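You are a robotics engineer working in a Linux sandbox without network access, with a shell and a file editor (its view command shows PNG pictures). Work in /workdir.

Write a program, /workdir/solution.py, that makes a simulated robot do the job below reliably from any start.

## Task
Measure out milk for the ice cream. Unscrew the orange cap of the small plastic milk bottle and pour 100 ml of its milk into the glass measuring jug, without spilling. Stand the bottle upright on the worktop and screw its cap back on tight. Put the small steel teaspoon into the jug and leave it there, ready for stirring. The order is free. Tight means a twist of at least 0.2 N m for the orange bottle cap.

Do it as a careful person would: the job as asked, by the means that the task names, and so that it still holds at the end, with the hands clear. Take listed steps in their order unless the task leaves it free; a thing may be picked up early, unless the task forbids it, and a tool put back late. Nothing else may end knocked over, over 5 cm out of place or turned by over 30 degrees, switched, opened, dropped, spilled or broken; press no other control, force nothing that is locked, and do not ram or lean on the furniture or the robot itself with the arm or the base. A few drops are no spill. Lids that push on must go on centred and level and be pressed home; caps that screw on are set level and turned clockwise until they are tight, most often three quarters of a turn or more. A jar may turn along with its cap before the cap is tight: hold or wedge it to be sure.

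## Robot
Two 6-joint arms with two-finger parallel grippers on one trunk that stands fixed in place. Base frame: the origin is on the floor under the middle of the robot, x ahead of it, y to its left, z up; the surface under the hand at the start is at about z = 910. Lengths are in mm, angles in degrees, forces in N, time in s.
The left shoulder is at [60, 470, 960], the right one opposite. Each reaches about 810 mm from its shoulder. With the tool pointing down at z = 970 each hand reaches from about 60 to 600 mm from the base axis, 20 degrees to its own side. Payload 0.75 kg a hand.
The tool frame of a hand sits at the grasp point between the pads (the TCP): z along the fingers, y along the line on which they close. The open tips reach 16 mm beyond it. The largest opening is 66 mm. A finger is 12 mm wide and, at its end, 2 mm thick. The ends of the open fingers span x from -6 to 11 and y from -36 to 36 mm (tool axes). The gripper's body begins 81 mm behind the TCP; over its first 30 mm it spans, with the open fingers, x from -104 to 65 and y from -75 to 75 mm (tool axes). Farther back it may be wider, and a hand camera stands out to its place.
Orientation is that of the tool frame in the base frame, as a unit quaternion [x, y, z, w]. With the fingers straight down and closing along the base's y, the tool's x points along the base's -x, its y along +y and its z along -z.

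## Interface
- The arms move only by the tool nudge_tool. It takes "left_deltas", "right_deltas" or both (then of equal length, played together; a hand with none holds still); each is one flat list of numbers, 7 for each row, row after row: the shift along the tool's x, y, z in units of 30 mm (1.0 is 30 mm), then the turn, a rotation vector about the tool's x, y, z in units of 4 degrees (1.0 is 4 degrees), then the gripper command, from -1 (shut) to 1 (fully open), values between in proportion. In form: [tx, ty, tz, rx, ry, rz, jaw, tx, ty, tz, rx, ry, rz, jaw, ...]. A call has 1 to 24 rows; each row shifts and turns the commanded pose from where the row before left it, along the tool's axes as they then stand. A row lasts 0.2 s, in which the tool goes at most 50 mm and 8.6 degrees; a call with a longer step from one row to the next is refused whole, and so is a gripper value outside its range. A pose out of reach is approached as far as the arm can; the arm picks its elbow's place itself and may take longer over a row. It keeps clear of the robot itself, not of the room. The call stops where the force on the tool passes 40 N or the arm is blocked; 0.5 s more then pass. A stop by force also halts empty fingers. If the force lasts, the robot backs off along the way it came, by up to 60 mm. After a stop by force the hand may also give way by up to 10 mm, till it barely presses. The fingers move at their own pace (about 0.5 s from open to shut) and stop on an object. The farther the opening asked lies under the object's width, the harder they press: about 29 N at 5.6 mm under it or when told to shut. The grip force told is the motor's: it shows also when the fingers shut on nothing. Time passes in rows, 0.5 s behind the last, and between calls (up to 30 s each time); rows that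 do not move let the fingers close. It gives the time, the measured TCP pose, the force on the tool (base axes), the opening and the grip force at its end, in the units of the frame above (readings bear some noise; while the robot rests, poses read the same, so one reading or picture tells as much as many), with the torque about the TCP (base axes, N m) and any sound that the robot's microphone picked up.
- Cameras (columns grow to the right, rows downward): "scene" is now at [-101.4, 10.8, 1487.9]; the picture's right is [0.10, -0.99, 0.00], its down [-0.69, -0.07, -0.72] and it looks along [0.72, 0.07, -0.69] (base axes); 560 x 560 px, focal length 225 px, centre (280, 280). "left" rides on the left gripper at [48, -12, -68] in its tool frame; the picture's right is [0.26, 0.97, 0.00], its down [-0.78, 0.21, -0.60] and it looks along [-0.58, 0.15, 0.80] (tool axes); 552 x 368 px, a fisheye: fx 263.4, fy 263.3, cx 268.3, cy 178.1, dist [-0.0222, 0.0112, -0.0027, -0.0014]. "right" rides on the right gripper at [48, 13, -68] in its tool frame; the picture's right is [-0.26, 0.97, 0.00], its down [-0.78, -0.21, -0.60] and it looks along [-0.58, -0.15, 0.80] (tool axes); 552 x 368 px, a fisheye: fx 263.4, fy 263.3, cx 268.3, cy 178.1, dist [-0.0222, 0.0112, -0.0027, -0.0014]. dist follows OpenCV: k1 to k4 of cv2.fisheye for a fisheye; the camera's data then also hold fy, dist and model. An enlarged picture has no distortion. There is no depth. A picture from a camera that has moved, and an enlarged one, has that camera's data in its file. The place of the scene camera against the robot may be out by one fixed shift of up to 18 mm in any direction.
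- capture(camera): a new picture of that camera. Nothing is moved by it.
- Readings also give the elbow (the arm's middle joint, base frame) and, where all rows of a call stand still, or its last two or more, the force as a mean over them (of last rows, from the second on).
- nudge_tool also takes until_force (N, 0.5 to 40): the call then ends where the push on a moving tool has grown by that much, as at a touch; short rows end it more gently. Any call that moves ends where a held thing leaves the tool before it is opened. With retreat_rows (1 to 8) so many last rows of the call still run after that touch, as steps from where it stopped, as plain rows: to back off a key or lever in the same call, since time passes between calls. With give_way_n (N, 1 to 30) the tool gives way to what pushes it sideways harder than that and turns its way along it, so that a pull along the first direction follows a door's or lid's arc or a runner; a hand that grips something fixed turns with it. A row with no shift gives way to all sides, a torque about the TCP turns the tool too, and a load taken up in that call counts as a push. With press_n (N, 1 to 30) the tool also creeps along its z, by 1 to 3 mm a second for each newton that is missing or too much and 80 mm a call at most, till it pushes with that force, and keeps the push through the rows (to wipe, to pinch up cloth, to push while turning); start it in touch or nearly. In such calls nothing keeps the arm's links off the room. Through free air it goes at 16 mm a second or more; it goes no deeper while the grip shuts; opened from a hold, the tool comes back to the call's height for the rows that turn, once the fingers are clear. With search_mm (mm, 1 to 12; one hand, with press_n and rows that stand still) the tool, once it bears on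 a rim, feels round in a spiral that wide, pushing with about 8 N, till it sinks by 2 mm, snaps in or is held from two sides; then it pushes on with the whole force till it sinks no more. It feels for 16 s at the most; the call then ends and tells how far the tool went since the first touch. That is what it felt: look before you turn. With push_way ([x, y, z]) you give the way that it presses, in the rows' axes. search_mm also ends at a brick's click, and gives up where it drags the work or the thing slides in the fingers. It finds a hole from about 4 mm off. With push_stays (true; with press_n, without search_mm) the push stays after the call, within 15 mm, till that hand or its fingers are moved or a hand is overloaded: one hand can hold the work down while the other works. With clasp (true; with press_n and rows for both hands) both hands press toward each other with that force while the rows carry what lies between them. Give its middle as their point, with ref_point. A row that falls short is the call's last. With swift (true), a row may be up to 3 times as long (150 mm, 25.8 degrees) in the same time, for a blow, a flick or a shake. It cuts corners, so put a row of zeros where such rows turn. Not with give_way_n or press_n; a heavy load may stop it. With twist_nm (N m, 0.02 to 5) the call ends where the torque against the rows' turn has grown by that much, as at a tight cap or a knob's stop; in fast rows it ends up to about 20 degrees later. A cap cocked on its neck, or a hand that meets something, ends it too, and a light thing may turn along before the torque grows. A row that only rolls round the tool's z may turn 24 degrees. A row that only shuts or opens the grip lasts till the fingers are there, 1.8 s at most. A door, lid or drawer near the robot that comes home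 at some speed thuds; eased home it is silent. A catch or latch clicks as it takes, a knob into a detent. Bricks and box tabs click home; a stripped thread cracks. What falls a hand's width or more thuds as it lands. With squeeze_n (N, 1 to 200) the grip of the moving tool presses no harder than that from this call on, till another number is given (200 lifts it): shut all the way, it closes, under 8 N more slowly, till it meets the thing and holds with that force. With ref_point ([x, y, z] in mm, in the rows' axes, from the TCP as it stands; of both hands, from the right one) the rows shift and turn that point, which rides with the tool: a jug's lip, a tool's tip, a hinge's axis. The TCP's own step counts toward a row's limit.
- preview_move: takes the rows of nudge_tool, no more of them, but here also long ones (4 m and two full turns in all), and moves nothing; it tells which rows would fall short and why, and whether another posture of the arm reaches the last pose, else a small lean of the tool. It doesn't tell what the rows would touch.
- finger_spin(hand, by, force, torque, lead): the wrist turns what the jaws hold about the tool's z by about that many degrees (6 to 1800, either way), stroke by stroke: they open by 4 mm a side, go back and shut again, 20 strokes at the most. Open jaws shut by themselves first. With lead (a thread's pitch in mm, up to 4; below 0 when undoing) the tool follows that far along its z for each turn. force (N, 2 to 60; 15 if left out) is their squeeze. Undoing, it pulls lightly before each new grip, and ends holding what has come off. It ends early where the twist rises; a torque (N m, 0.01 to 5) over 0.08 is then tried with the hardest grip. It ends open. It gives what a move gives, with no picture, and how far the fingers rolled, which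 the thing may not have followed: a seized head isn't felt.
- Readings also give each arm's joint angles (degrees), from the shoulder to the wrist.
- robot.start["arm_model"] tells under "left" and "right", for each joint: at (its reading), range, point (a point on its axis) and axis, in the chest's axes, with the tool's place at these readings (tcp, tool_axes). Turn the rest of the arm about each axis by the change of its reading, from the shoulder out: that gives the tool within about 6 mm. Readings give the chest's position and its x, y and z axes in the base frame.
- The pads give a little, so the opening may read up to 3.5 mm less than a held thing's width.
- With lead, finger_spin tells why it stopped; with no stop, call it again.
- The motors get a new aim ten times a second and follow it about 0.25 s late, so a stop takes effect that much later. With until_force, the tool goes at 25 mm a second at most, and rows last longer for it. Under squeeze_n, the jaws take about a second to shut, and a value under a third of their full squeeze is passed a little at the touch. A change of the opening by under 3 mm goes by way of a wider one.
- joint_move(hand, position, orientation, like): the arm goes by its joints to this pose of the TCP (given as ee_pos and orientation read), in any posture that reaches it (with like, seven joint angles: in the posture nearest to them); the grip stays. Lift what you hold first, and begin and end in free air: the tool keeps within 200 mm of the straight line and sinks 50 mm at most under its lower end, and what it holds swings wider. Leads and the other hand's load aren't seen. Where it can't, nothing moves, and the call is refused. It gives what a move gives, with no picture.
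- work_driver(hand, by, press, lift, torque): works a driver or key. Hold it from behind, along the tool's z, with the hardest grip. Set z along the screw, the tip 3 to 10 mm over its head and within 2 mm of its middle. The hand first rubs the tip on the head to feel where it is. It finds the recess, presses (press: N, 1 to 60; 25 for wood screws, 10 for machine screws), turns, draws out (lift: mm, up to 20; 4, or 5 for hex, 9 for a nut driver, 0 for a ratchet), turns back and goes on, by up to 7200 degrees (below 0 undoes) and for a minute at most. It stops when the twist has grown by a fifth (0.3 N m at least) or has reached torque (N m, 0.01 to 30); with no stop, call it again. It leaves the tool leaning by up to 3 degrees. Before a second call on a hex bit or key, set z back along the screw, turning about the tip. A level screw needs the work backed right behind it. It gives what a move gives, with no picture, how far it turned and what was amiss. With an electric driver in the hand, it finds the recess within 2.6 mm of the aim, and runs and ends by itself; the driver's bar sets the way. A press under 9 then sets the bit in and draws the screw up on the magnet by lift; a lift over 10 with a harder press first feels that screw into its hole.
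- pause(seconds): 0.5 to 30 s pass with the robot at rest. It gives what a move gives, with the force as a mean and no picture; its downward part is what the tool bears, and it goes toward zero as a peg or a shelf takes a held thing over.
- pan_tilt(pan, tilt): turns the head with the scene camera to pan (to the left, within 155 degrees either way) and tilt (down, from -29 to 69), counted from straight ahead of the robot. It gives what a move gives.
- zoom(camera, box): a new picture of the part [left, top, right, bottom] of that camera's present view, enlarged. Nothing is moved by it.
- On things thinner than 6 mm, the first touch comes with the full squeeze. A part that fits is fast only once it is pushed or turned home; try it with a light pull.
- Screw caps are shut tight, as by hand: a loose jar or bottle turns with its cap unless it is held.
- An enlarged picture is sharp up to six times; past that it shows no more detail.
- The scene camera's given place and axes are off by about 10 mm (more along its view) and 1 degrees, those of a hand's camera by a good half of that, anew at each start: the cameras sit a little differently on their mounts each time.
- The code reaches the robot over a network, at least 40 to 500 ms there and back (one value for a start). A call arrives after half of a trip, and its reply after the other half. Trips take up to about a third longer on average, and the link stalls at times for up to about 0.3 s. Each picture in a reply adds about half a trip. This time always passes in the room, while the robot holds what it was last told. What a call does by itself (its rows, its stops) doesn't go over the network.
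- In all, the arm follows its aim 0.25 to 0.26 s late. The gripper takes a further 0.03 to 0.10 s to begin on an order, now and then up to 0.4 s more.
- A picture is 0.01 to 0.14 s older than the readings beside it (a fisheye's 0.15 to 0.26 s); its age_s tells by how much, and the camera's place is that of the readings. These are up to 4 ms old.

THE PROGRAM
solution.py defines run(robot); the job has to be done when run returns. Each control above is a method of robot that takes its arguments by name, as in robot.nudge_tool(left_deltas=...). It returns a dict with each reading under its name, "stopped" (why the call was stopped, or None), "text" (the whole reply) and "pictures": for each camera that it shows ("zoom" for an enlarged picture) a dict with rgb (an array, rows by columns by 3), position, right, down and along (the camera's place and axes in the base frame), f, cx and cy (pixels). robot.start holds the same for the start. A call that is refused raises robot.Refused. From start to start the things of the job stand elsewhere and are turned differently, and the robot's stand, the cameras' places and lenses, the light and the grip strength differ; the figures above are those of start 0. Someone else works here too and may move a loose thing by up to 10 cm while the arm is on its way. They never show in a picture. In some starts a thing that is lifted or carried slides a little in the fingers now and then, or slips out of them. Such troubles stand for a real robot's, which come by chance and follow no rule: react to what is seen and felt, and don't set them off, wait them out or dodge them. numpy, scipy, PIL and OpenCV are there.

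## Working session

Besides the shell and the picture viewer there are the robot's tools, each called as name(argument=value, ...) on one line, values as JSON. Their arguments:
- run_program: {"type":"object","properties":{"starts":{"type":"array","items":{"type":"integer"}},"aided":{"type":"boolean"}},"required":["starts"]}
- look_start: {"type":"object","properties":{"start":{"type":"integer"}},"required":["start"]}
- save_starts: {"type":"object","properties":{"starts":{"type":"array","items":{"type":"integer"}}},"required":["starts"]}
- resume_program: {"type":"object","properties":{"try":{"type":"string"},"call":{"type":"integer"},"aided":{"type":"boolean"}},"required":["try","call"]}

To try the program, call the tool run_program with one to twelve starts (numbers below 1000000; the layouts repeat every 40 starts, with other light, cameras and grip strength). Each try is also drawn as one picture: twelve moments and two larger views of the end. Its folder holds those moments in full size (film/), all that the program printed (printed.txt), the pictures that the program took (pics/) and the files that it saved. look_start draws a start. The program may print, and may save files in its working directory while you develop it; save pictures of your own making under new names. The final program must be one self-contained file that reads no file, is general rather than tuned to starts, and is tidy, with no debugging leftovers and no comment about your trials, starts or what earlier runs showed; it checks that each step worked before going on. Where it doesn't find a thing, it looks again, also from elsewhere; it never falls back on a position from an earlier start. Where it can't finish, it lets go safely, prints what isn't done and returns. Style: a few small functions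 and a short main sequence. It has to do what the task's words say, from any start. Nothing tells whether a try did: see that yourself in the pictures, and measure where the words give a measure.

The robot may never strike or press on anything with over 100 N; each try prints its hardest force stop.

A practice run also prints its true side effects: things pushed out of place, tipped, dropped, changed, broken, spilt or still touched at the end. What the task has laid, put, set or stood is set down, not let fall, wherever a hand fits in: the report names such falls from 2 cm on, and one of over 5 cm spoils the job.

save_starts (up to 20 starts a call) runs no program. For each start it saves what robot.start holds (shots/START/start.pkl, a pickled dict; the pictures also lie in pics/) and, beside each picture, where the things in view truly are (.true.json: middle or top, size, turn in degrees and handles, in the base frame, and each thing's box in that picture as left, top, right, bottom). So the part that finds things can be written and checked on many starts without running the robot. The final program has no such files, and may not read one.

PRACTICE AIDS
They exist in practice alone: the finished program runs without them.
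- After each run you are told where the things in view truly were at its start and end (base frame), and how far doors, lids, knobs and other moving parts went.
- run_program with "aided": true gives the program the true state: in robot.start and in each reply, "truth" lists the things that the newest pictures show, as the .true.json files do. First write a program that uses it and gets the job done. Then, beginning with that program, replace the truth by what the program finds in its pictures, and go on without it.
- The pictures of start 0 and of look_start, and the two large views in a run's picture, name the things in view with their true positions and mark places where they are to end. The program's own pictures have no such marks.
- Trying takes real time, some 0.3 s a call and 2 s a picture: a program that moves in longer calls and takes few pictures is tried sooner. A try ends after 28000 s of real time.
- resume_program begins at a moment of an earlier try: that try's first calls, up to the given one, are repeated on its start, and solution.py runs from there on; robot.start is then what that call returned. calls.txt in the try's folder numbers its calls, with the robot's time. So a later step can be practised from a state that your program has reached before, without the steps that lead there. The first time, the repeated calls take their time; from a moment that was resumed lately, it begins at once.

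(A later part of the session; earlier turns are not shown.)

```bash
cd /workdir && cat src/a_base.py src/b_view.py src/c_shapes.py
```

```text
"""Put the teaspoon into the jug, pour in 100 ml of milk and close the bottle again.

Lengths are in mm and angles in degrees. Things are found by fitting their outlines to the pictures.
"""
import time
from collections import namedtuple
from itertools import chain, product

import cv2
import numpy as np
from scipy import ndimage
from scipy.spatial.transform import Rotation

X, Y, Z = np.eye(3)
WORKTOP = 910


class Failed(Exception):
    """A step that could not be done."""


# ---------------------------------------------------------------- geometry

def unit(v):
    return v / np.linalg.norm(v, axis=-1, keepdims=True)


def turn(vector):
    return Rotation.from_rotvec(vector, degrees=True).as_matrix()


def rotvec(matrix):
    return Rotation.from_matrix(matrix).as_rotvec(degrees=True)


def heading(v):
    return np.degrees(np.arctan2(v[1], v[0]))


def gap(a, b):
    """Horizontal distance."""
    return np.linalg.norm((a - b)[..., :2], axis=-1)


class Pose:
    """A place p with axes R. `@` chains poses or maps points, `+` shifts in the outer frame."""

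    def __init__(self, p=(0, 0, 0), R=np.eye(3)):
        self.p, self.R = np.array(p, float), R

    def __matmul__(self, other):
        if isinstance(other, Pose):
            return Pose(self @ other.p, self.R @ other.R)
        return np.asarray(other) @ self.R.T + self.p

    def __add__(self, shift):
        return Pose(self.p + shift, self.R)

    def __sub__(self, shift):
        return Pose(self.p - shift, self.R)

    @property
    def inv(self):
        return Pose(-self.p @ self.R, self.R.T)

    def moved(self, shift=(0, 0, 0), angles=(0, 0, 0)):
        """Shifted and turned along its own axes."""
        return self @ Pose(shift, turn(angles))


def between(start, end, count):
    """Evenly spaced poses on the straight way from one pose to another, the last included."""
    shift, angles = end.p - start.p, rotvec(start.R.T @ end.R)
    return [Pose(start.p + shift * t, start.R @ turn(angles * t)) for t in np.arange(1, count + 1) / count]


def steps(start, end, step, angle):
    """How many steps of so many mm and degrees lie between two poses."""
    way = start.inv @ end
    return int(max(np.linalg.norm(way.p) / step, np.linalg.norm(rotvec(way.R)) / angle)) + 1


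def standing(place, yaw=0):
    return Pose([place[0], place[1], WORKTOP], turn(Z * yaw))


# ---------------------------------------------------------------- pictures

Edge = namedtuple("Edge", "channel least points inward")


class View:
    """A picture with its camera, split into channels that do not depend on the light."""

    def __init__(self, picture, camera=None):
        axes = np.column_stack([picture["right"], picture["down"], picture["along"]])
        self.camera = camera or Pose(picture["position"], Rotation.from_matrix(axes).as_matrix())
        self.rgb, self.f = picture["rgb"], picture["f"]
        self.centre = np.array([picture["cx"], picture["cy"]])
        self.lens = [*picture["dist"][::-1], 1] if picture.get("model") == "fisheye" else None
        r, g, b = np.moveaxis(np.log(cv2.GaussianBlur(self.rgb.astype(np.float32), (0, 0), 0.7) + 8), 2, 0)
        channels = {"dark": -(r + g + b) / 3, "orange": r - b, "green": g - r}
        self.channels = {name: c - np.median(c[r >= np.median(r)]) for name, c in channels.items()}
        self.channels["bright"] = -self.channels["dark"]
        self.channels["label"] = self.channels["dark"] / 2 + self.channels["green"]

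    def project(self, points):
        d = self.camera.inv @ points
        if self.lens is None:
            return self.centre + self.f * d[..., :2] / np.maximum(d[..., 2:], 1)
        angle = np.arctan2(np.linalg.norm(d[..., :2], axis=-1, keepdims=True), d[..., 2:])
        return self.centre + self.f * unit(d[..., :2] + 1e-9) * angle * np.polyval(self.lens, angle ** 2)

    def rays(self, pixels):
        a = (pixels - self.centre) / self.f + 1e-9
        radius = np.linalg.norm(a, axis=-1, keepdims=True)
        angle = np.arctan(radius) if self.lens is None else radius / np.polyval(self.lens, radius ** 2)
        return np.concatenate([unit(a) * np.sin(angle), np.cos(angle)], -1) @ self.camera.R.T

    def sample(self, channel, pixels):
        return ndimage.map_coordinates(self.channels[channel], [pixels[..., 1] - 0.5, pixels[..., 0] - 0.5],
                                       order=1, cval=np.nan)


def across(view, pose, edge, offsets):
    """An edge's pixels, their inward normals, and the channel's values at offsets along those."""
    pixels = view.project(pose @ edge.points)
    normals = unit(np.gradient(pixels, axis=0) + 1e-9)[:, ::-1] * [1, -1]
    normals *= np.sign(np.sum(normals * (view.project(pose @ (edge.points + edge.inward)) - pixels), 1))[:, None]
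    return pixels, normals, view.sample(edge.channel, pixels[:, None] + offsets[:, None] * normals[:, None])


def contrast(view, pose, edges, offset=1.5):
    """How clearly the edges show just there, from -1 to 1."""
    steps = [np.diff(across(view, pose, edge, np.array([-offset, offset]))[2]) / (3 * edge.least) for edge in edges]
    return np.tanh(np.nan_to_num(np.concatenate(steps))).mean()


def sweep(view, shape, poses, offset=1.5):
    """Of some poses the one at which a shape shows most clearly."""
    return max(poses, key=lambda pose: contrast(view, pose, shape(pose.inv @ view.camera.p), offset))


def trace(view, pose, edge, reach):
    """The strongest step near each point of an edge: its pixel, the normal, and whether it is clear."""
    offsets = np.arange(-reach - 2, reach + 2.1, 0.5)
    pixels, normals, values = across(view, pose, edge, offsets)
    steps = np.nan_to_num(ndimage.correlate1d(values, np.array([-1, -1, -1, 0, 1, 1, 1]) / 3, axis=1))
    best = np.argmax((steps * (1 - 0.4 * (offsets / reach) ** 2))[:, 4:-4], 1) + 4
    a, b, c = (steps[np.arange(len(best)), best + k] for k in (-1, 0, 1))
    offset = offsets[best] + np.clip((c - a) / np.maximum(2 * b - a - c, 1e-6), -2, 2) / 4
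    return pixels + offset[:, None] * normals, normals, b > edge.least


def fit(view, shape, guess, spread, reaches=(20, 12, 6, 3, 2, 2), pivot=0):
    """Move a shape from `guess` onto the picture's edges, by about `spread` along and about its axes at height `pivot`.

    Gives its pose and the share of its outline that was seen there.
    """
    def place(u):
        return guess.moved(Z * pivot).moved(*np.reshape(u * spread, (2, 3))).moved(-Z * pivot)

    def miss(u):
        return np.sum((view.project(place(u) @ points) - found) * normals, 1)[clear]

    u = np.zeros(6)
    for reach in reaches:
        edges = shape(place(u).inv @ view.camera.p)
        points = np.concatenate([edge.points for edge in edges])
        found, normals, clear = map(np.concatenate, zip(*(trace(view, place(u), edge, reach) for edge in edges)))
        error = miss(u)
        slope = np.array([miss(u + d) - error for d in np.eye(6) / 100]).T * 100
        step = np.zeros(6)
        for _ in range(8):
            weighted = slope.T / (max(reach / 4, 0.5) ** 2 + (error + slope @ step) ** 2)
            step = -np.linalg.solve(weighted @ slope + np.eye(6), weighted @ error + u)
        u = u + step
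    return place(u), np.sum(np.abs(miss(u)) < 1.2) / len(points)


def zoom(robot, camera, view, place, half):
    """An enlarged picture round a place in a camera's present view, `half` pixels to each side."""
    column, row = np.clip(view.project(place), half, np.array(view.rgb.shape[1::-1]) - half).astype(int).tolist()
    box = [column - half, row - half, column + half, row + half]
    return View(robot.zoom(camera=camera, box=box)["pictures"]["zoom"], view.camera)


# ---------------------------------------------------------------- outlines, in each thing's own frame

NECK, CAP_MIDDLE, BOTTLE_TOP, JUG_TOP = 164, 175, 184, 116
FINGER_EDGES = (((14.4, 49.7, -18), (8.2, 37.1, 12), 14, -X),
                ((6, 33, 16.3), (0, 33, 16.3), 6, -Z),
                ((-3.5, 33.4, 12), (-18.6, 37.5, -30), 16, X))
SPOON_PROFILE = np.array([[0, 2.5, 3], [3, 4.4, 3], [18, 4.7, 3], [55, 3.3, 8], [85, 2, 13.5], [93, 2.5, 12],
                          [97, 8, 11.5], [104, 12.6, 11], [115, 14.5, 10.5], [126, 12.8, 10], [135, 8.5, 9.5],
                          [140, 3.5, 9]])


def arc(eye, r, z, angles):
    """Points round the z axis; angle 0 faces the eye."""
    a = np.radians(angles + heading(eye))
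    return np.column_stack(np.broadcast_arrays(r * np.cos(a), r * np.sin(a), z))


def towards_axis(points):
    return -unit(points * [1, 1, 0])


def band(eye, channel, least, r, low, high):
    """The two sides, the near lower edge and the near upper edge of a band round the z axis."""
    graze = np.degrees(np.arccos(min(r / np.hypot(*eye[:2]), 1)))
    sides = [arc(eye, r, np.linspace(low + 3, high - 3, int(high - low) // 4), a) for a in (graze, -graze)]
    front = np.linspace(13 - graze, graze - 13, 15)
    return [Edge(channel, least, side, towards_axis(side)) for side in sides] + [
        Edge(channel, least, arc(eye, r, low, front), Z), Edge(channel, least, arc(eye, r, high, front), -Z)]


def cap_shape(eye):
    edges = band(eye, "orange", 0.2, 20.4, 166, BOTTLE_TOP)
    if eye[2] > BOTTLE_TOP:
        back = arc(eye, 19.9, BOTTLE_TOP, np.linspace(95, 265, 15))
        edges[3] = Edge("orange", 0.2, back, towards_axis(back))
    return edges


def bottle_shape(eye):
    return band(eye, "label", 0.12, 31.2, 19.5, 81.7) + cap_shape(eye)


def held_bottle_shape(eye):
    """The sides of the label, as far as the fingers leave them free, and the orange ring above it."""
    sides = band(eye, "dark", 0.1, 31.2, 19, 60)[:2]
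    return sides + [Edge("orange", 0.12, arc(eye, 31.2, z, np.linspace(-60, 60, 25)), inward)
                    for z, inward in ((81.7, Z), (86, -Z))]


def held_cap_shape(eye):
    near, far = arc(eye, 20.4, 166, np.arange(-50, 51, 4)), arc(eye, 19.9, BOTTLE_TOP, np.arange(122, 239, 4))
    return [Edge("orange", 0.15, near, Z), Edge("orange", 0.15, far, towards_axis(far))]


def neck_shape(eye, span=180):
    """The bright flange under the thread."""
    outer, inner = (arc(eye, r, NECK, np.linspace(-span, span, 50)) for r in (20.7, 17.7))
    return [Edge("bright", 0.02, outer, towards_axis(outer)), Edge("bright", 0.02, inner, -towards_axis(inner))]


def half_neck_shape(eye):
    return neck_shape(eye, 72)


def jug_rim(eye, r, z, angles):
    """Like `arc`, with the spout at +x."""
    from_spout = (angles + heading(eye) + 180) % 360 - 180
    return arc(eye, r + 11.7 * np.exp(-(from_spout / 14) ** 2), z, angles)


def jug_bore(z):
    return 52.5 + 0.157 * z


def jug_shape(eye):
    inner = jug_rim(eye, 71.6, 114.9, np.arange(-180, 180, 6))
    far, near = jug_rim(eye, 75.7, 115.3, np.arange(102, 259, 6)), jug_rim(eye, 75.5, 110.3, np.arange(-78, 79, 6))
    return [Edge("green", 0.04, inner, -towards_axis(inner)), Edge("green", 0.04, far, towards_axis(far)),
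            Edge("green", 0.04, near, towards_axis(near)),
            Edge("green", 0.02, arc(eye, 54.7, 2, np.linspace(-55, 55, 25)), Z),
            Edge("green", 0.015, arc(eye, 58.3, 7.4, np.linspace(115, 245, 25)), -Z)]


def spoon_side(sign):
    """The spoon's origin lies under the end of its handle, and +x points to the bowl."""
    x = np.r_[0:92:4, 93:141:2.6]
    return np.column_stack([x, sign * np.interp(x, *SPOON_PROFILE.T[:2]), np.interp(x, *SPOON_PROFILE.T[::2])])


def spoon_shape(eye):
    ends = [np.linspace([x, -2, z], [x, 2, z], 5) for x, _, z in SPOON_PROFILE[[0, -1]]]
    return [Edge("dark", 0.06, spoon_side(sign), -sign * Y) for sign in (1, -1)] + [
        Edge("dark", 0.06, ends[0], X), Edge("dark", 0.06, ends[1], -X)]


def finger_shape(eye):
    return [Edge("dark", 0.3, np.linspace(a, b, count) * [1, sign, 1], inward)
            for a, b, count, inward in FINGER_EDGES for sign in (1, -1)]


# ---------------------------------------------------------------- finding things

def top_view(view, channel, height, near, within, step=2):
    """A channel redrawn as if seen from straight above, and the place that each of its cells shows."""
    line = np.arange(-within, within + 1, step)
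    places = np.stack(np.broadcast_arrays(near[0] + line, near[1] + line[:, None], WORKTOP + height), -1)
    return np.nan_to_num(view.sample(channel, view.project(places)), nan=2).astype(np.float32), places


def matches(image, places, parts, around, yaws, least):
    """Scores and standing poses, best first, at which a top view is high along each part and low on the points around."""
    middle = around.mean(0) * [1, 1, 0]

    def mean(points, yaw):
        columns, rows = np.int32(np.round((points - middle) @ turn(Z * yaw).T / 2) + 55).T[:2]
        kernel = np.zeros((111, 111), np.float32)
        kernel[rows, columns] = 1
        return cv2.filter2D(image, -1, kernel / kernel.sum(), borderType=cv2.BORDER_REPLICATE)

    scores = np.array([np.min([mean(part, yaw) for part in parts], 0) - 1.5 * mean(around, yaw) for yaw in yaws])
    best = scores.max(0)
    peaks = np.argwhere((best == ndimage.maximum_filter(best, 25)) & (best > least))
    return [(best[i, j], standing(places[i, j], yaws[scores[:, i, j].argmax()]).moved(-middle))
            for i, j in sorted(peaks, key=lambda at: -best[tuple(at)])[:3]]


def spoon_guesses(view, near, within):
    dark, places = top_view(view, "dark", 8, near, within)
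    worktop = cv2.morphologyEx(cv2.medianBlur(dark, 5), cv2.MORPH_OPEN, np.ones((21, 21)))
    spots = np.clip(np.abs(dark - worktop) * 3 - 0.3, 0, 1)
    spots[worktop > 0.9] = 0.5
    bowl = arc(X, 9, 0, np.arange(0, 360, 15)) * [1.6, 1, 0] + X * 116
    around = np.concatenate([spoon_side(sign) * [1.2, 1, 1] + [-14, 14 * sign, 0] for sign in (1, -1)])
    parts = np.linspace(8 * X, 50 * X), np.linspace(50 * X, 92 * X), bowl
    return matches(cv2.GaussianBlur(spots, (0, 0), 0.8), places, parts, around, range(0, 360, 6), 0.4)


def jug_guesses(view, near, within):
    green, places = top_view(view, "green", JUG_TOP - 3, near, within)
    lines = np.clip(cv2.morphologyEx(green, cv2.MORPH_TOPHAT, np.ones((9, 9))) * 5, 0, 1)
    inside, rim, outside = (arc(X, r, 0, np.arange(0, 360, 3)) for r in (63, 73.6, 84))
    for score, guess in matches(cv2.GaussianBlur(lines, (0, 0), 1), places, [rim], np.r_[inside, outside], [0], 0.15):
        pose = fit(view, jug_shape, guess, (20, 20, 20, 1, 1, 0.01), (20, 12, 6, 3))[0]
        yield score, sweep(view, jug_shape, [pose.moved(angles=Z * yaw) for yaw in range(0, 360, 4)])


def bottle_guesses(view, near, within):
    """Orange blobs, each as far off as a cap of that apparent width would be."""
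    orange, green = view.channels["orange"], view.channels["green"]
    blobs, count = ndimage.label(ndimage.binary_closing((orange > 0.75) & (green < -0.38) & (orange + green > 0.15)))
    sizes = np.bincount(blobs.ravel())[1:]
    for index in np.argsort(-sizes)[:min(8, np.sum(sizes > 25))]:
        rays = view.rays(np.argwhere(blobs == index + 1)[:, ::-1] + 0.5)
        middle = unit(rays.max(0) + rays.min(0))
        cap = view.camera.p + middle * 41 / (np.ptp(rays @ unit(np.cross(middle, Z))) + 0.5 / view.f)
        if gap(cap, near) < within:
            for lean in (0 * X, 4 * X, -4 * X, 4 * Y, -4 * Y):
                yield 0.7, Pose(cap, turn(lean)).moved(-Z * CAP_MIDDLE)


Thing = namedtuple("Thing", "name shape guesses spread middle enough")
SPOON = Thing("teaspoon", spoon_shape, spoon_guesses, (15, 15, 15, 0.3, 0.3, 8), (70, 0, 7), 0.55)
JUG = Thing("jug", jug_shape, jug_guesses, (20, 20, 20, 3, 3, 8), (0, 0, 60), 0.42)
BOTTLE = Thing("bottle", bottle_shape, bottle_guesses, (20, 20, 20, 4, 4, 1), (0, 0, 90), 0.6)


def find(view, thing, near, within):
    """How well a thing shows within that distance of the pose where it is expected (0 to 1), and its pose."""
    best, unmoved = (0, None), [] if thing is SPOON else [(2 * thing.enough - 0.5, near)]
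    for score, guess in chain(unmoved, thing.guesses(view, near @ thing.middle, within)):
        pose, share = fit(view, thing.shape, guess, thing.spread)
        if (score + share) / 2 > best[0] and abs(pose.p[2] - WORKTOP) < 60 and pose.R[2, 2] > 0.97:
            best = (score + share) / 2, pose
        if best[0] > 0.75:
            break
    return best


class Head:
    """The scene camera. Its tilt and height are corrected by the jug, which stands upright on the worktop."""

    def __init__(self, robot):
        self.robot = robot
        robot.pan_tilt(pan=0, tilt=42)
        self.wide = View(robot.capture(camera="scene")["pictures"]["scene"])
        jug, camera = self.locate(JUG), self.wide.camera
        if jug:
            level = turn(np.degrees(np.cross(jug.R[:, 2], Z)))
            self.wide.camera = Pose([*camera.p[:2], WORKTOP - (level @ (jug.p - camera.p))[2]], level @ camera.R)

    def zoom(self, place, half=47):
        return zoom(self.robot, "scene", self.wide, place, half)

    def inspect(self, thing, near):
        return find(self.zoom(near @ thing.middle), thing, near, 120)

    def locate(self, thing, near=None):
        """A thing's pose, or None. It is looked for at `near` first, then all over the worktop."""
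        quality, pose = self.inspect(thing, near) if near else (0, None)
        if quality < thing.enough:
            guesses = [guess for tile in np.array([[500, 210, 950], [500, -210, 950]])
                       for guess in thing.guesses(self.zoom(tile, int(self.wide.f * 0.45)), tile, 290)]
            tried = []
            for _, guess in sorted(guesses, key=lambda pair: -pair[0]):
                if quality < 0.7 and len(tried) < 4 and all(gap(guess.p, place) > 30 for place in tried):
                    tried.append(guess.p)
                    quality, pose = max((quality, pose), self.inspect(thing, guess), key=lambda pair: pair[0])
        return pose if quality >= thing.enough else None

    def standing(self, thing, near=None):
        """Like `locate`, with the distance taken from where the line of sight meets the worktop."""
        pose = self.locate(thing, near)
        if pose:
            ray = pose.p - self.wide.camera.p
            return standing(pose.p + ray * (WORKTOP - pose.p[2]) / ray[2], heading(pose.R[:, 0]))
        return None
```

```bash
cd /workdir && cat src/d_hand.py src/e_scene.py
```

```text
# ---------------------------------------------------------------- arms

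UPPER_ARM, FOREARM, WRIST, BEND = 305.9, 300, 200, 11.31
LOWEST, HIGHEST = np.array([-170, -95, 40, -170, 12, -173]), np.array([170, 66, 170, 170, 124, 173])
FORWARD = turn(Y * 90)
HAND_BALLS = np.array([[0, 35, -30, 18], [0, -35, -30, 18], [0, 55, -95, 26], [0, -55, -95, 26], [0, 0, -115, 35],
                       [-82, 0, -100, 28], [-45, 0, -115, 22], [48, 0, -85, 25], [0, 0, -160, 35]])


def pointing(azimuth, pitch):
    """Tool axes that point that way and dip by `pitch`, with the hand's camera below."""
    return turn(Z * azimuth) @ turn(Y * pitch) @ FORWARD


def raised(pose, height):
    return pose + Z * max(WORKTOP + height - pose.p[2], 0)


class Arm:
    """The kinematics of one arm. Side is 1 for the right one and -1 for the left."""

    def __init__(self, side):
        self.side, self.shoulder = side, np.array([60, -470 * side, 960])

    def elbow(self, q):
        return self.shoulder + turn(Z * self.side * q[0]) @ turn(Y * (q[1] + BEND)) @ Z * UPPER_ARM

    def tool(self, q):
        forearm = turn(Z * self.side * q[0]) @ turn(Y * (q[1] + q[2] - 90))
        axes = forearm @ turn(X * self.side * q[3]) @ turn(Y * q[4]) @ turn(X * self.side * q[5]) @ FORWARD
        return Pose(self.elbow(q) + forearm[:, 0] * FOREARM + axes[:, 2] * WRIST, axes)

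    def stretch(self, pose):
        """How far out from the shoulder the wrist is."""
        return gap(pose @ (-Z * WRIST), self.shoulder)

    def joints(self, pose):
        wrist = pose @ (-Z * WRIST) - self.shoulder
        reach = np.linalg.norm(wrist)
        upper, lower = (np.degrees(np.arccos(np.clip((a * a + reach ** 2 - b * b) / (2 * a * reach), -1, 1)))
                        for a, b in ((UPPER_ARM, FOREARM), (FOREARM, UPPER_ARM)))
        rise = np.degrees(np.arcsin(wrist[2] / reach))
        lean, dip = 90 - rise - upper - BEND, lower - rise
        m = (turn(Z * heading(wrist)) @ turn(Y * dip)).T @ pose.R @ FORWARD.T
        roll, bend, spin = np.degrees([np.arctan2(m[1, 0], -m[2, 0]), np.arccos(np.clip(m[0, 0], -1, 1)),
                                       np.arctan2(m[0, 1], m[0, 2])])
        return np.array([self.side * heading(wrist), lean, dip + 90 - lean, self.side * roll, bend, self.side * spin])

    def room(self, pose, tubes=()):
        """The least margin of a pose: in mm to the worktop and to upright tubes, and 2 for each degree of a joint."""
        q = self.joints(pose)
        balls = np.r_[pose @ HAND_BALLS[:, :3], np.linspace(pose @ (-Z * WRIST), self.elbow(q), 7)]
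        radii = np.r_[HAND_BALLS[:, 3], [40] * 7]
        margins = [2 * (q - LOWEST), 2 * (HIGHEST - q), balls[:, 2] - radii - WORKTOP]
        for foot, radius, wall, height in tubes:
            outside = np.maximum([np.abs(gap(balls, foot) - radius) - wall, balls[:, 2] - WORKTOP - height], 0)
            margins.append(np.hypot(*outside) - radii)
        return min(margin.min() for margin in margins)


class Hand(Arm):
    """An arm with its gripper and camera. It learns two errors of its soft joints as it goes:

    `lag`, by how much each joint stays behind its command (a bias, and a part that depends on the way it turns),
    and `slack`, by how much each joint truly differs from its reading. `seat` is a held thing's pose in the tool frame.
    """

    def __init__(self, robot, name):
        super().__init__(1 if name == "right" else -1)
        self.robot, self.name, self.jaw, self.laden = robot, name, 1, False
        self.lag = np.array([[0.05, 0.15], [-0.9, 1.1], [-0.1, 0.45], [0, 0.25], [0, 0.25], [0.05, 0.2]])
        self.lag_doubt = np.array([np.diag(sigma) ** 2 for sigma in [(0.1, 0.05), (0.4, 0.4)] + [(0.2, 0.07)] * 4])
        self.slack, self.landmark = np.zeros(6), np.zeros(2)
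        self.slack_doubt = np.diag([1.5, 1.5, 1.5, 2.5, 2.5, 2.5, 500, 500]) ** 2
        self.read(robot.start)
        self.settle()
        self.last_look, self.sighting, self.seat = self.q, None, None
        self.mount = self.find_mount(robot.start["pictures"][name])

    def find_mount(self, picture):
        """The camera's pose in the tool frame, corrected by the look of the open fingers."""
        given = self.pose.inv @ View(picture).camera
        fingers, share = fit(View(picture, given), finger_shape, Pose(), [5] * 3 + [0.4] * 3, (40, 20, 10, 5, 3))
        return fingers.inv @ given if share > 0.5 else given

    @property
    def pose(self):
        return self.tool(self.q + self.slack)

    @property
    def goal(self):
        return self.tool(self.aim + self.slack)

    def angles(self, pose):
        """The joint readings for a pose, which is drawn in towards the shoulder as far as the arm needs."""
        while (self.joints(pose) - self.slack)[2] < LOWEST[2] - 3:
            pose = pose + 2 * unit((self.shoulder - pose @ (-Z * WRIST)) * [1, 1, 0.2])
        return np.clip(self.joints(pose) - self.slack, LOWEST - 3, HIGHEST + 0.5)

    def read(self, reply):
        axes = Rotation.from_quat(reply[self.name + "_orientation"]).as_matrix()
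        self.q = self.joints(Pose(reply[self.name + "_ee_pos"], axes))
        self.width, self.moment = reply[self.name + "_width"], np.array(reply[self.name + "_moment"])

    def settle(self):
        """Take the present readings as what was commanded, as they are after a stop."""
        self.aim, self.command, self.lead = self.q, self.tool(self.q), np.zeros(6)

    def load_changed(self):
        self.lag_doubt[:, 0, 0] += np.array([0.2, 0.4, 0.5, 0.5, 0.7, 0.3]) ** 2

    def strain(self, q):
        """A factor on each joint's lag. That of the shoulder grows with the weight it bears."""
        return np.array([1, max(self.stretch(self.tool(q)) - 110 + 200 * self.laden, 130) / 340, 1, 1, 1, 1])

    def ahead(self, q):
        """The pose to command so that the joints come to q."""
        return self.tool(np.clip(q + self.lead * self.strain(q), LOWEST - 5, HIGHEST + 1.5))

    def send(self, poses, **options):
        """Command these poses, one after the other. Gives the reason if the robot stopped on the way."""
        rows = []
        for pose in poses:
            for command in between(self.command, pose, steps(self.command, pose, 45, 8)):
                step, self.command = self.command.inv @ command, command
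                rows.append([*(step.p / 30), *(rotvec(step.R) / 4), self.jaw])
        for first in range(0, len(rows), 24):
            deltas = np.ravel(rows[first:first + 24]).astype(float).tolist()
            reply = self.robot.nudge_tool(**{self.name + "_deltas": deltas}, **options)
            self.read(reply)
            if reply["stopped"]:
                self.seat = self.seat if self.width > 1.5 else None
                self.settle()
                self.load_changed()
                return reply["stopped"]
        return None

    def follow(self, path, free=True, **options):
        """Go through joint angles, leading each joint by its lag. In free air, learn from what is left over."""
        start, way, poses = self.q, np.zeros(6), []
        last = self.q if path[0] is self.aim else self.aim
        for q in path:
            turning = np.abs(q - last) > 0.12
            way, last = np.where(turning, np.sign(q - last), way), np.where(turning, q, last)
            self.lead = np.where(turning, self.lag[:, 0] + way * self.lag[:, 1], self.lead)
            poses.append(self.ahead(q))
        stopped = self.send(poses, **options)
        if stopped:
            return stopped
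        self.aim, far = path[-1], np.linalg.norm(self.q - start) / 60
        driven = np.maximum(way * (self.q - start), way * (self.aim - self.q)) > 0.08
        for j in np.flatnonzero(driven & free):
            doubt = self.lag_doubt[j] + np.diag([0.04 + 0.3 * far, 0.02 + (0.2 if j == 1 else 0.04) * far]) ** 2
            h = np.array([1, way[j]]) * self.strain(self.q)[j]
            gain = doubt @ h / (h @ doubt @ h + (0.15 if j < 3 else 0.3) ** 2)
            self.lag[j] += gain * np.clip(self.aim[j] - self.q[j], -2, 2)
            self.lag_doubt[j] = doubt - np.outer(gain, h @ doubt)
        return None

    def move(self, pose, step=22, angle=5, tries=1, **options):
        """Go in a straight line, by so many mm and degrees a row. Further tries take out what is left."""
        path = [self.angles(each) for each in between(self.goal, pose, steps(self.goal, pose, step, angle))]
        stopped = self.follow(path, **options)
        for _ in range(tries - 1):
            if not stopped and np.linalg.norm(self.pose.p - pose.p) > 0.8:
                stopped = self.follow([self.aim], **options)
        return stopped

    def travel(self, pose, height=250):
        """Rise to that height over the worktop, go over to a pose by the joints, and come down on it."""
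        if self.goal.p[2] < WORKTOP + height - 20:
            self.go(raised(self.goal, height))
        path = [self.aim]
        for q in np.linspace(self.aim, self.angles(raised(pose, height)), 150):
            if steps(self.tool(path[-1]), self.tool(q), 26, 6) > 1:
                path.append(q)
        if self.follow(path[1:] + [q]):
            raise Failed(f"the {self.name} hand was stopped on its way")
        if pose.p[2] < WORKTOP + height:
            self.go(pose)

    def go(self, pose, **options):
        """Like `move`, where nothing may be in the way."""
        if self.move(pose, **options):
            raise Failed(f"the {self.name} hand was stopped on its way")

    def trim(self, shift):
        """Shift the fingertips a little to the side, by the wrist alone, which has the least friction."""
        tilt = turn(np.degrees(np.cross(self.pose.R[:, 2], shift)) / WRIST)
        wanted = self.angles(Pose(self.pose.p + shift, tilt @ self.pose.R))
        self.aim = np.r_[self.aim[:3], self.q[3:]]
        self.follow([np.r_[self.aim[:3], wanted[3:]]])

    def touch_down(self, pose, above, below):
        """Sink past a pose until something bears the hand, and stay there, barely pressing. Tells if it touched."""
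        self.move(pose + Z * above, step=10)
        offset = np.clip(self.pose.p[2] - self.goal.p[2], -3, 3)
        for height in np.arange(above - 5, -below - 8, -5):
            before = self.pose.p[2]
            stopped = self.move(pose + Z * height, free=False)
            if stopped or self.pose.p[2] > max(self.goal.p[2] + offset + 5.5, before - 1.5):
                self.aim, self.laden = self.q, False
                self.send([self.ahead(self.q)])
                self.load_changed()
                return True
        return False

    def grip(self, jaw):
        self.jaw, self.seat, self.laden = jaw, None, False
        self.send([self.command] * 3)
        return self.width

    def look(self):
        """A picture from the hand, taken after the camera's delay has passed."""
        time.sleep(0.3)
        return View(self.robot.capture(camera=self.name)["pictures"][self.name], self.pose @ self.mount)

    def locate(self, thing, near, fresh=False):
        """Where a standing thing is, as this hand sees it, or None. `fresh` if it last looked at another."""
        view = self.look()
        quality, pose = find(view, thing, near, 170)
        if quality < thing.enough:
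            return None
        if thing is SPOON:
            return pose
        seen = self.pose.inv @ pose
        self.learn(seen, fresh)
        pose = self.pose @ seen
        return standing(pose @ thing.middle, heading(pose.R[:, 0]))

    def learn(self, seen, fresh):
        """Kalman update of the slack from a thing, seen in the tool frame, that stands upright on the worktop."""
        def error(state):
            thing = self.tool(self.q + state[:6]) @ seen
            return np.r_[thing @ (Z * 120) - [*state[6:], WORKTOP + 120], np.degrees(axes @ thing.R[:, 2])]

        place = (self.pose @ seen).p
        along = unit((place - (self.pose @ self.mount).p) * [1, 1, 0])
        axes = np.array([along, np.cross(Z, along)])
        doubt = self.slack_doubt
        doubt[:6, :6] += np.eye(6) * (0.02 + (np.linalg.norm(self.q - self.last_look) / 150) ** 2)
        if fresh or np.linalg.norm(place[:2] - self.landmark) > 25:
            doubt[6:], doubt[:, 6:], self.landmark = 0, 0, place[:2]
            doubt[6:, 6:] = np.eye(2) * 500 ** 2
        state = np.r_[self.slack, self.landmark]
        slope = np.array([error(state + d) - error(state) for d in np.eye(8) / 100]).T * 100
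        gain = doubt @ slope.T @ np.linalg.inv(slope @ doubt @ slope.T + np.diag([2, 2, 2, 2, 0.4]) ** 2)
        state -= gain @ error(state)
        self.slack, self.landmark, self.last_look = state[:6], state[6:], self.q
        self.slack_doubt = doubt - gain @ slope @ doubt

    def own(self, pose):
        """A pose that the head gave, shifted to where this hand finds it."""
        if self.sighting is None:
            return pose
        q, seen, by_head = self.sighting
        return pose + (self.tool(q + self.slack) @ seen - by_head) * [1, 1, 0]

    def park(self):
        self.travel(Pose([300, -470 * self.side, WORKTOP + 250], pointing(0, 90)))


# ---------------------------------------------------------------- the scene

def best_of(options, rooms, wanted=10):
    """Of (cost, option) pairs the cheapest with the wanted room, else the one with most: its room and itself."""
    best = -np.inf, None
    for _, option in sorted(options, key=lambda pair: pair[0]):
        room = min(rooms(option))
        if room > best[0] + 1:
            best = room, option
        if room >= wanted:
            break
    return best


class Scene:
    """The head, the hands, and where the head last saw the things."""

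    def __init__(self, robot):
        self.robot, self.places = robot, {}
        self.hands = [Hand(robot, "left"), Hand(robot, "right")]
        self.clear()
        self.head = Head(robot)

    def clear(self):
        """Open and park the hands that hold nothing."""
        for hand in self.hands:
            if abs(hand.pose.p[1]) < 440 and not hand.seat:
                hand.jaw = 1
                hand.park()

    def look_for(self, thing, again=True):
        """Where a thing stands now. If it does not show, look again with the empty hands out of the way."""
        place = self.head.standing(thing, self.places.get(thing))
        if not place and again:
            self.clear()
            place = self.head.standing(thing)
            if not place:
                raise Failed(f"the {thing.name} was not found")
        self.places[thing] = place or self.places[thing]
        return self.places[thing]

    def tubes(self, hand, bottle=True):
        """What a hand keeps clear of, each as (foot, radius, half the wall's thickness, height)."""
        parts = (0, 72, 4, JUG_TOP), (76, 0, 12, JUG_TOP), (-95, 0, 12, 106), (-114, 0, 12, 106)
        tubes = [(hand.own(self.places[JUG]) @ (X * x), *size) for x, *size in parts]
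        return tubes + [(hand.own(self.places[BOTTLE]).p, 0, 32, BOTTLE_TOP)] * bottle

    def compare(self, hand, thing):
        """A thing as a hand sees it, or None. The head looks too, so that the hand can use what the head sees."""
        seen = hand.locate(thing, hand.own(self.places[thing]), fresh=True)
        if seen and not hand.sighting:
            by_head = self.look_for(thing, again=False)
            if gap(seen.p, by_head.p) < 70:
                hand.sighting = hand.q, hand.pose.inv @ seen.p, by_head.p
        return seen

    def sight(self, hand):
        """Take a hand to where it sees the jug, unless it has been compared with the head before."""
        for swing in (0, 25, -25):
            if not hand.sighting:
                jug = self.places[JUG].p
                azimuth = heading(jug - hand.shoulder) + swing
                hand.travel(Pose(jug + turn(Z * azimuth) @ [-190, 0, 250], pointing(azimuth, 60)))
                self.compare(hand, JUG)
        if not hand.sighting:
            raise Failed(f"the {hand.name} hand did not see the jug")


def retry(step, *arguments, tries=4):
    """Do a step, and begin it anew where it fails."""
    for _ in range(tries - 1):
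        try:
            return step(*arguments)
        except Failed as reason:
            print(f"Trying again, as {reason}.")
    return step(*arguments)
```

```bash
cd /workdir && cat src/f_spoon.py src/g_bottle.py src/h_cap.py src/i_pour.py
```

```text
# ---------------------------------------------------------------- the teaspoon

SPOON_HOLD, TIPS, BOWL_TIP = 32, 16, np.array([138, 0, 8])


def spoon_grasp(hand, spoon, tubes):
    """The most upright grasp of the handle, as the tool's pose in the spoon's frame."""
    options = [(abs(pitch + 3) + 3 * abs(roll) + 2 * abs(yaw),
                Pose(X * (SPOON_HOLD + abs(roll) / 2), turn(Z * yaw) @ turn(X * roll) @ turn(Y * (180 + pitch))))
               for pitch, roll, yaw in product(range(-24, 25, 8), range(-24, 25, 8), (0, 7, -7))]
    return best_of([(cost, tips.moved(-Z * TIPS)) for cost, tips in options],
                   lambda grasp: (hand.room((spoon @ grasp).moved(-Z * back), tubes) for back in (0, 45)))


def spoon_drop(hand, grasp, jug, tubes):
    """The tool's poses with the held spoon over the jug, and on its bottom, leaning as far as there is room."""
    bowl = grasp.inv @ BOWL_TIP
    lean = np.degrees(np.arctan2(bowl[2] - TIPS, -bowl[0]))

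    def holding(azimuth, slope, offset, height):
        axes = pointing(azimuth, 90 - slope + lean) @ turn(Z * 180)
        return Pose(jug.p + turn(Z * azimuth) @ [offset, 0, height] - axes @ bowl, axes)

    ahead = heading(jug.p - hand.shoulder)
    options = [(slope + abs(abs(swing) - 20) / 10,
                (holding(ahead + swing, slope + 14, -35, JUG_TOP + 22), holding(ahead + swing, slope, -40, 8)))
               for swing, slope in product((-65, -50, -35, -22, -14, 14, 22, 35, 50, 65), (54, 60, 66, 72, 78))]
    return best_of(options, lambda poses: (hand.room(pose, tubes) for pose in poses), 8)


def spoon_plan(scene):
    """The hand to take the spoon, and where it has to lay it for the other one if it cannot reach the jug."""
    spoon, jug, tubes, grasps, merits = scene.places[SPOON], scene.places[JUG], scene.tubes, {}, {}
    for hand in scene.hands:
        room, grasp = grasps[hand] = spoon_grasp(hand, hand.own(spoon), tubes(hand))
        room = min(room, spoon_drop(hand, grasp, hand.own(jug), tubes(hand))[0])
        if room > 3:
            merits[hand] = min(room, 8) + 30 * abs(grasp.R[2, 2])
    if merits:
        return max(merits, key=merits.get), None
    taker, other = sorted(scene.hands, key=lambda hand: gap(hand.shoulder, jug.p))
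    giver = other if grasps[other][0] > -5 else taker
    upright = Pose([SPOON_HOLD, 0, TIPS], turn(Y * 180))

    def rooms(place):
        yield giver.room(giver.own(place) @ grasps[giver][1], tubes(giver))
        yield from (taker.room(taker.own(place) @ upright + Z * height, tubes(taker)) for height in (0, 45))

    options = [(abs(x - 380) + abs(y) / 2 + abs(yaw - 20) / 3, standing([x, y], yaw).moved(-X * SPOON_HOLD))
               for x, y, yaw in product((380, 420), (0, 60, -60), range(-100, 101, 20))]
    return giver, best_of(options, rooms)[1]


def pick_spoon(scene, hand):
    """Grip the handle with the fingertips and lift it."""
    spoon = hand.own(scene.places[SPOON])
    for back in (100, 45, 45, 45):
        room, grasp = spoon_grasp(hand, spoon, scene.tubes(hand))
        if room < -5:
            raise Failed("there is no room to grip the teaspoon")
        over = (spoon @ grasp).moved([back / 5, 0, -back])
        (hand.travel if back > 45 or gap(over.p, hand.goal.p) > 70 else hand.go)(over)
        spoon, before = hand.locate(SPOON, spoon), spoon
        if not spoon:
            raise Failed("the hand did not see the teaspoon")
        if back == 45 and gap(spoon @ SPOON.middle, before @ SPOON.middle) < 15:
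            break
    pose, hand.jaw = standing(spoon.p, heading(spoon.R[:, 0])) @ grasp, -0.2
    hand.touch_down(pose, 14, 22)
    hand.jaw = -1
    hand.move(hand.goal - Z * 12 * abs(pose.R[2, 1]), free=False)
    hand.grip(-1)
    if hand.move(hand.pose + Z * 40, step=10) or not 1.5 < hand.width < 14:
        lay_down(hand, pose)
        raise Failed("the teaspoon was not in the fingers")
    hand.seat = grasp.inv


def lay_down(hand, pose, jaw=-0.2):
    hand.touch_down(pose, 14, 22)
    hand.grip(jaw)
    hand.move(pose.moved(-Z * 45))


def stand_spoon(scene, hand):
    """Stand the held spoon in the jug and let it lean there."""
    for _ in range(4):
        planned = scene.places[JUG]
        jug = hand.own(planned)
        over, inside = spoon_drop(hand, hand.seat.inv, jug, scene.tubes(hand))[1]
        hand.travel(over, 270)
        if gap(scene.look_for(JUG, again=False).p, planned.p) < 10:
            break
    hand.go(inside + Z * 60, step=14)
    seen, share = fit(hand.look(), jug_shape, jug, (8, 8, 8, 0.2, 0.2, 3))
    if share > 0.25:
        over, inside = over + (seen.p - jug.p), inside + (seen.p - jug.p)
    hand.go(inside + Z * 20, step=12)
    hand.go(inside + Z * 2, step=6)
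    if hand.width < 1.5:
        raise Failed("the teaspoon slipped away")
    hand.grip(0)
    hand.move(inside.moved(-Z * 15) + Z * 20, step=8)
    hand.move(over.moved(-Z * 15))


def put_spoon_in_jug(scene):
    for _ in range(3):
        scene.clear()
        scene.look_for(JUG), scene.look_for(BOTTLE), scene.look_for(SPOON)
        hand, relay = spoon_plan(scene)
        scene.sight(hand)
        pick_spoon(scene, hand)
        if not relay:
            return stand_spoon(scene, hand)
        pose = hand.own(relay) @ hand.seat.inv
        hand.travel(pose + Z * 30)
        lay_down(hand, pose)
    raise Failed("no hand can take the teaspoon to the jug")


# ---------------------------------------------------------------- holding the bottle

GRIP_HEIGHT, GRIP_PITCH, CARRY_HEIGHT, LIFTING_REACH, ROLL = 68, 12, 140, 495, 160
SIDE_GRIP = Pose(Z * GRIP_HEIGHT, pointing(0, GRIP_PITCH))


def side_grasp(hand, place, tubes, backs=(0, 80, 170)):
    """The tool's pose round the bottle's label. It points a little forward of the arm, so that the wrist stays bent."""
    ahead = heading(place - hand.shoulder)
    options = [(abs(swing - 22), standing(place, ahead - hand.side * swing) @ SIDE_GRIP) for swing in range(16, 77, 6)]
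    return best_of(options, lambda grasp: (hand.room(grasp.moved(-Z * back), tubes) for back in backs))


def top_grasp(hand, place, roll):
    """The tool's pose on the cap, rolled clockwise."""
    return Pose(standing(place) @ (Z * (CAP_MIDDLE + 7)), pointing(heading(place - hand.shoulder) - roll, 90))


def workplace(scene, pourer, helper):
    """A free place where one hand can hold the bottle from the side while the other turns its cap."""
    tubes = scene.tubes(pourer, bottle=False)

    def rooms(place):
        yield helper.room(top_grasp(helper, place, 0) + Z * 20, tubes)
        yield from (side_grasp(hand, place, tubes)[0] for hand in (pourer, helper))
        yield from (gap(place, foot) - radius - wall - 60 for foot, radius, wall, _ in tubes)

    options = [(abs(x - 355) + abs(y - 130), standing([x, -helper.side * y]).p)
               for x, y in product((355, 380, 405), range(130, 251, 20))]
    return best_of(options, rooms)[1]


def take_bottle(scene, hand):
    """Close a hand round the standing bottle, looking at it again and again on the way."""
    bottle = hand.own(scene.look_for(BOTTLE))
    for back in (170, 170, 100, 60, 40):
        room, grasp = side_grasp(hand, bottle.p, scene.tubes(hand, bottle=False))
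        if room < -5:
            raise Failed(f"the {hand.name} hand has no room to grip the bottle")
        if gap(hand.goal.p, grasp.moved(-Z * back).p) > 110:
            hand.travel(grasp.moved(-Z * back))
        hand.go(grasp.moved(-Z * back), tries=3 if back < 100 else 1)
        bottle, before = scene.compare(hand, BOTTLE) if back == 170 else hand.locate(BOTTLE, bottle), bottle
        if not bottle or back < 170 and gap(bottle.p, before.p) > 20:
            hand.go(grasp.moved(-Z * 170))
            raise Failed("the bottle was not where it had been")
    grasp = standing(bottle.p, heading(grasp.R[:, 2])) @ SIDE_GRIP
    hand.go(grasp.moved(-Z * 32), tries=3)
    if hand.move(grasp.moved(Z * 2), step=8) or not close_on_bottle(hand):
        release_bottle(hand)
        raise Failed("the bottle was not in the fingers")


def close_on_bottle(hand):
    if not 54 < hand.grip(-1) < 63:
        return False
    hand.seat = hand.pose.inv @ standing(hand.pose.p, heading(hand.pose.R[:, 2]))
    return check_seat(hand)


def check_seat(hand):
    """Look how the bottle sits in the fingers. Tells if they still hold it well by its label."""
    view = hand.look()
    guess = sweep(view, held_bottle_shape, [(hand.pose @ hand.seat).moved(Z * z) for z in range(-75, 10)], 3)
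    bottle, share = fit(view, held_bottle_shape, guess, (3, 1, 4, 0.5, 3, 0.01), pivot=GRIP_HEIGHT)
    if share > 0.4:
        hand.seat = hand.pose.inv @ bottle
    return hand.width > 54 and hand.seat.inv.p[2] < GRIP_HEIGHT + 10


def release_bottle(hand):
    hand.grip(1)
    hand.aim = hand.q
    hand.move(hand.goal.moved(-Z * 36), step=4)
    hand.move(hand.goal.moved(-Z * 120))


def stand_bottle(hand, place):
    """Lower the held bottle upright onto a place below it."""
    pose = standing(place, heading(hand.goal.R[:, 2])) @ hand.seat.inv
    hand.move(pose + Z * 30, step=14)
    hand.touch_down(pose, 12, 40)


def lift_bottle(hand):
    """Lift the held bottle higher than the jug. Where the arm is too far out to bear it, draw it in first."""
    hand.aim = hand.q
    for _ in range(3):
        excess = hand.stretch(hand.pose) - LIFTING_REACH
        if excess > 0:
            inward = -unit(hand.pose.R[:, 2] * [1, 1, 0])
            hand.move(hand.pose + inward * (excess + 15) + Z * 6, step=5, free=False)
    start, hand.laden = hand.pose, True
    for height, step in ((25, 6), (CARRY_HEIGHT, 14)):
        stopped = hand.move(start + Z * height, step=step)
        if not hand.seat or not check_seat(hand) or stopped:
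            if hand.seat:
                stand_bottle(hand, (start @ hand.seat).p)
            release_bottle(hand)
            raise Failed("the bottle could not be lifted safely")


def bring_bottle(hand, grasp):
    """Carry the lifted bottle to where the hand would have it in that grasp, and stand it there."""
    bottle = grasp @ SIDE_GRIP.inv
    hand.go(bottle @ hand.seat.inv + Z * CARRY_HEIGHT, step=18, angle=4)
    check_seat(hand)
    stand_bottle(hand, bottle.p)


def regrip(hand):
    """Let the bottle settle on the worktop, and take it anew by its label."""
    grasp = standing((hand.pose @ hand.seat).p, heading(hand.pose.R[:, 2])) @ SIDE_GRIP
    hand.grip(1)
    if np.linalg.norm(grasp.p - hand.pose.p) > 6:
        hand.move(grasp, step=5, tries=2)
    if not close_on_bottle(hand):
        raise Failed("the bottle was not in the fingers")


def fetch_bottle(scene, pourer, helper):
    """Stand the bottle at the workplace, unless it is there."""
    scene.clear()
    scene.look_for(JUG)
    bottle = scene.look_for(BOTTLE)
    place = workplace(scene, pourer, helper)
    if gap(bottle.p, place) > 25:
        grasps = {hand: side_grasp(hand, hand.own(bottle).p, scene.tubes(hand, bottle=False)) for hand in scene.hands}
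        hand = max(grasps, key=lambda hand: 10 * min(grasps[hand][0], 8) - hand.stretch(grasps[hand][1]))
        take_bottle(scene, hand)
        lift_bottle(hand)
        bring_bottle(hand, side_grasp(hand, hand.own(standing(place)).p, scene.tubes(hand, bottle=False))[1])
        release_bottle(hand)
        scene.places[BOTTLE] = standing(place)


# ---------------------------------------------------------------- the cap
# A cap's pose is that of the bottle on which it would sit tight.

def twist(hand, angles, rise, **options):
    """Roll the held cap clockwise through some angles, rising evenly. Gives the reason if it stopped early."""
    cap = hand.goal @ hand.seat
    poses = [cap.moved(Z * rise * k / len(angles), -Z * angle) @ hand.seat.inv for k, angle in enumerate(angles)]
    return hand.follow([hand.angles(pose) for pose in poses], free=False, **options)


def check_cap(hand, view):
    """Look how the cap sits in the fingers."""
    guess = sweep(view, held_cap_shape, [hand.pose @ (hand.seat + [x, 0, z])
                                         for x, z in product(range(-6, 7), range(-4, 13))], 3)
    cap, share = fit(view, held_cap_shape, guess, (3, 1, 3, 0.01, 0.01, 0.01), (6, 3, 2))
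    if not 34 < hand.width < 44 or share < 0.4:
        raise Failed("the cap was not in the fingers")
    hand.seat = hand.pose.inv @ cap


def study_bottle(scene, hand):
    """Look at the free-standing bottle from two sides, so that the hand learns to point straight down on it."""
    bottle = hand.own(scene.places[BOTTLE])
    for roll in (40 * hand.side, -40 * hand.side):
        first = roll * hand.side > 0
        (hand.travel if first else hand.go)(top_grasp(hand, bottle.p, roll).moved([105, 0, -45]))
        bottle = scene.compare(hand, BOTTLE) if first else hand.locate(BOTTLE, bottle)
        if not bottle:
            raise Failed(f"the {hand.name} hand did not see the bottle")
    return bottle


def grip_cap(hand, bottle):
    """Come down on the cap with the wrist rolled clockwise, looking at it on the way, and grip it by its middle."""
    hand.go(top_grasp(hand, bottle.p, 20) + Z * 45)
    for height in (40, 24, 0, 0, 0):
        grasp = top_grasp(hand, bottle.p, ROLL) + Z * (bottle.p[2] - WORKTOP)
        if height == 0 and np.linalg.norm(hand.pose.p - grasp.p) < 1.2:
            break
        hand.go(grasp + Z * height, step=8, angle=7, tries=1 if height else 2)
        bottle, share = fit(hand.look(), cap_shape, bottle, (6, 6, 3, 0.01, 0.01, 0.01), (40, 20, 12, 6, 3, 2))
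        if share < 0.5:
            hand.go(grasp + Z * 45)
            raise Failed(f"the {hand.name} hand did not see the cap")
    hand.grip(-1)
    hand.seat = hand.pose.inv @ bottle
    check_cap(hand, hand.look())


def unscrew(hand):
    """Turn the gripped cap off and lift it. Gives the bottle's pose, turned as the cap was when it came off."""
    bottle = hand.pose @ hand.seat
    twist(hand, np.arange(0, -2 * ROLL - 1, -6.4), rise=4)
    hand.move(hand.goal + Z * 12, step=3, free=False)
    if (hand.pose @ hand.seat).p[2] - bottle.p[2] < 9:
        raise Failed("the cap did not come off")
    hand.go(hand.goal + Z * 16, step=8)
    return bottle.moved(angles=Z * 2 * ROLL)


def find_neck(hand, bottle, shape, within):
    """Look past the held cap at the neck, within some mm of where it is expected. Gives the bottle's pose."""
    view = hand.look()
    check_cap(hand, view)
    shifts = product(np.arange(-within, within + 1, 1.5), repeat=2)
    guess = sweep(view, shape, [bottle + [x, y, 0] for x, y in shifts], 2)
    view = zoom(hand.robot, hand.name, view, guess @ (Z * NECK), 70)
    bottle, share = fit(view, shape, guess, (3, 3, 0.01, 0.01, 0.01, 0.01), (12, 6, 3, 3))
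    if share < 0.25:
        raise Failed("the bottle's neck was not seen")
    return bottle


def set_cap_on(hand, bottle, aside):
    """Centre the held cap over the neck, `aside` from where that seems to be, and lower it. Tells if it went on."""
    for height, step in ((36, 10), (21, 4)):
        hand.go(bottle @ hand.seat.inv + Z * height, step=step)
    for _ in range(4):
        bottle = find_neck(hand, bottle, half_neck_shape, 4.5)
        off = (bottle @ (aside + Z * NECK) - hand.pose @ hand.seat @ (Z * NECK)) * [1, 1, 0]
        if np.linalg.norm(off) < 0.6:
            break
        hand.trim(off)
    hand.move(hand.goal - Z * 22, step=3, free=False)
    return (hand.pose @ hand.seat).p[2] - bottle.p[2] < 9


def screw_on(hand, bottle):
    """Set the held cap on the neck and turn it until it is tight."""
    hand.travel((bottle @ hand.seat.inv).moved([-25, 0, -42]))
    bottle = find_neck(hand, bottle, neck_shape, 21)
    for aside in (0 * X, 0 * X, X, -X, Y, -Y, 2 * X, -2 * X):
        if not set_cap_on(hand, bottle, 1.2 * aside):
            continue
        start = hand.q[5]
        stopped = twist(hand, np.arange(0, 2 * ROLL + 1, 4), rise=-3, twist_nm=0.3)
        turned = abs(hand.q[5] - start)
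        if stopped and turned > 200:
            hand.send([hand.command.moved(angles=Z * 0.6 * k) for k in range(1, 5)])
            return turned, hand.moment[2]
        twist(hand, np.arange(0, -turned, -6.4), rise=6)
    raise Failed("the cap did not go on")


def open_bottle(scene, pourer, helper):
    fetch_bottle(scene, pourer, helper)
    bottle = study_bottle(scene, helper)
    take_bottle(scene, pourer)
    grip_cap(helper, bottle)
    return unscrew(helper)


# ---------------------------------------------------------------- pouring

def tipping(hand, jug, azimuth, tilt):
    """The tool's pose with the held bottle beside the jug and higher than its rim, tipped towards it."""
    label = standing(jug.p, azimuth).moved([0, -130 * hand.side, JUG_TOP + np.interp(tilt, [0, 60], [90, 62])])
    return label.moved(angles=-X * hand.side * tilt).moved(-Z * GRIP_HEIGHT) @ hand.seat.inv


def pouring_azimuth(hand, jug, tubes):
    azimuths = heading(jug.p - hand.shoulder) - hand.side * np.arange(30, 81, 5)
    return best_of([(abs(azimuth - 12), azimuth) for azimuth in azimuths],
                   lambda azimuth: (hand.room(tipping(hand, jug, azimuth, tilt), tubes) for tilt in (0, 50, 90)))[1]
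```

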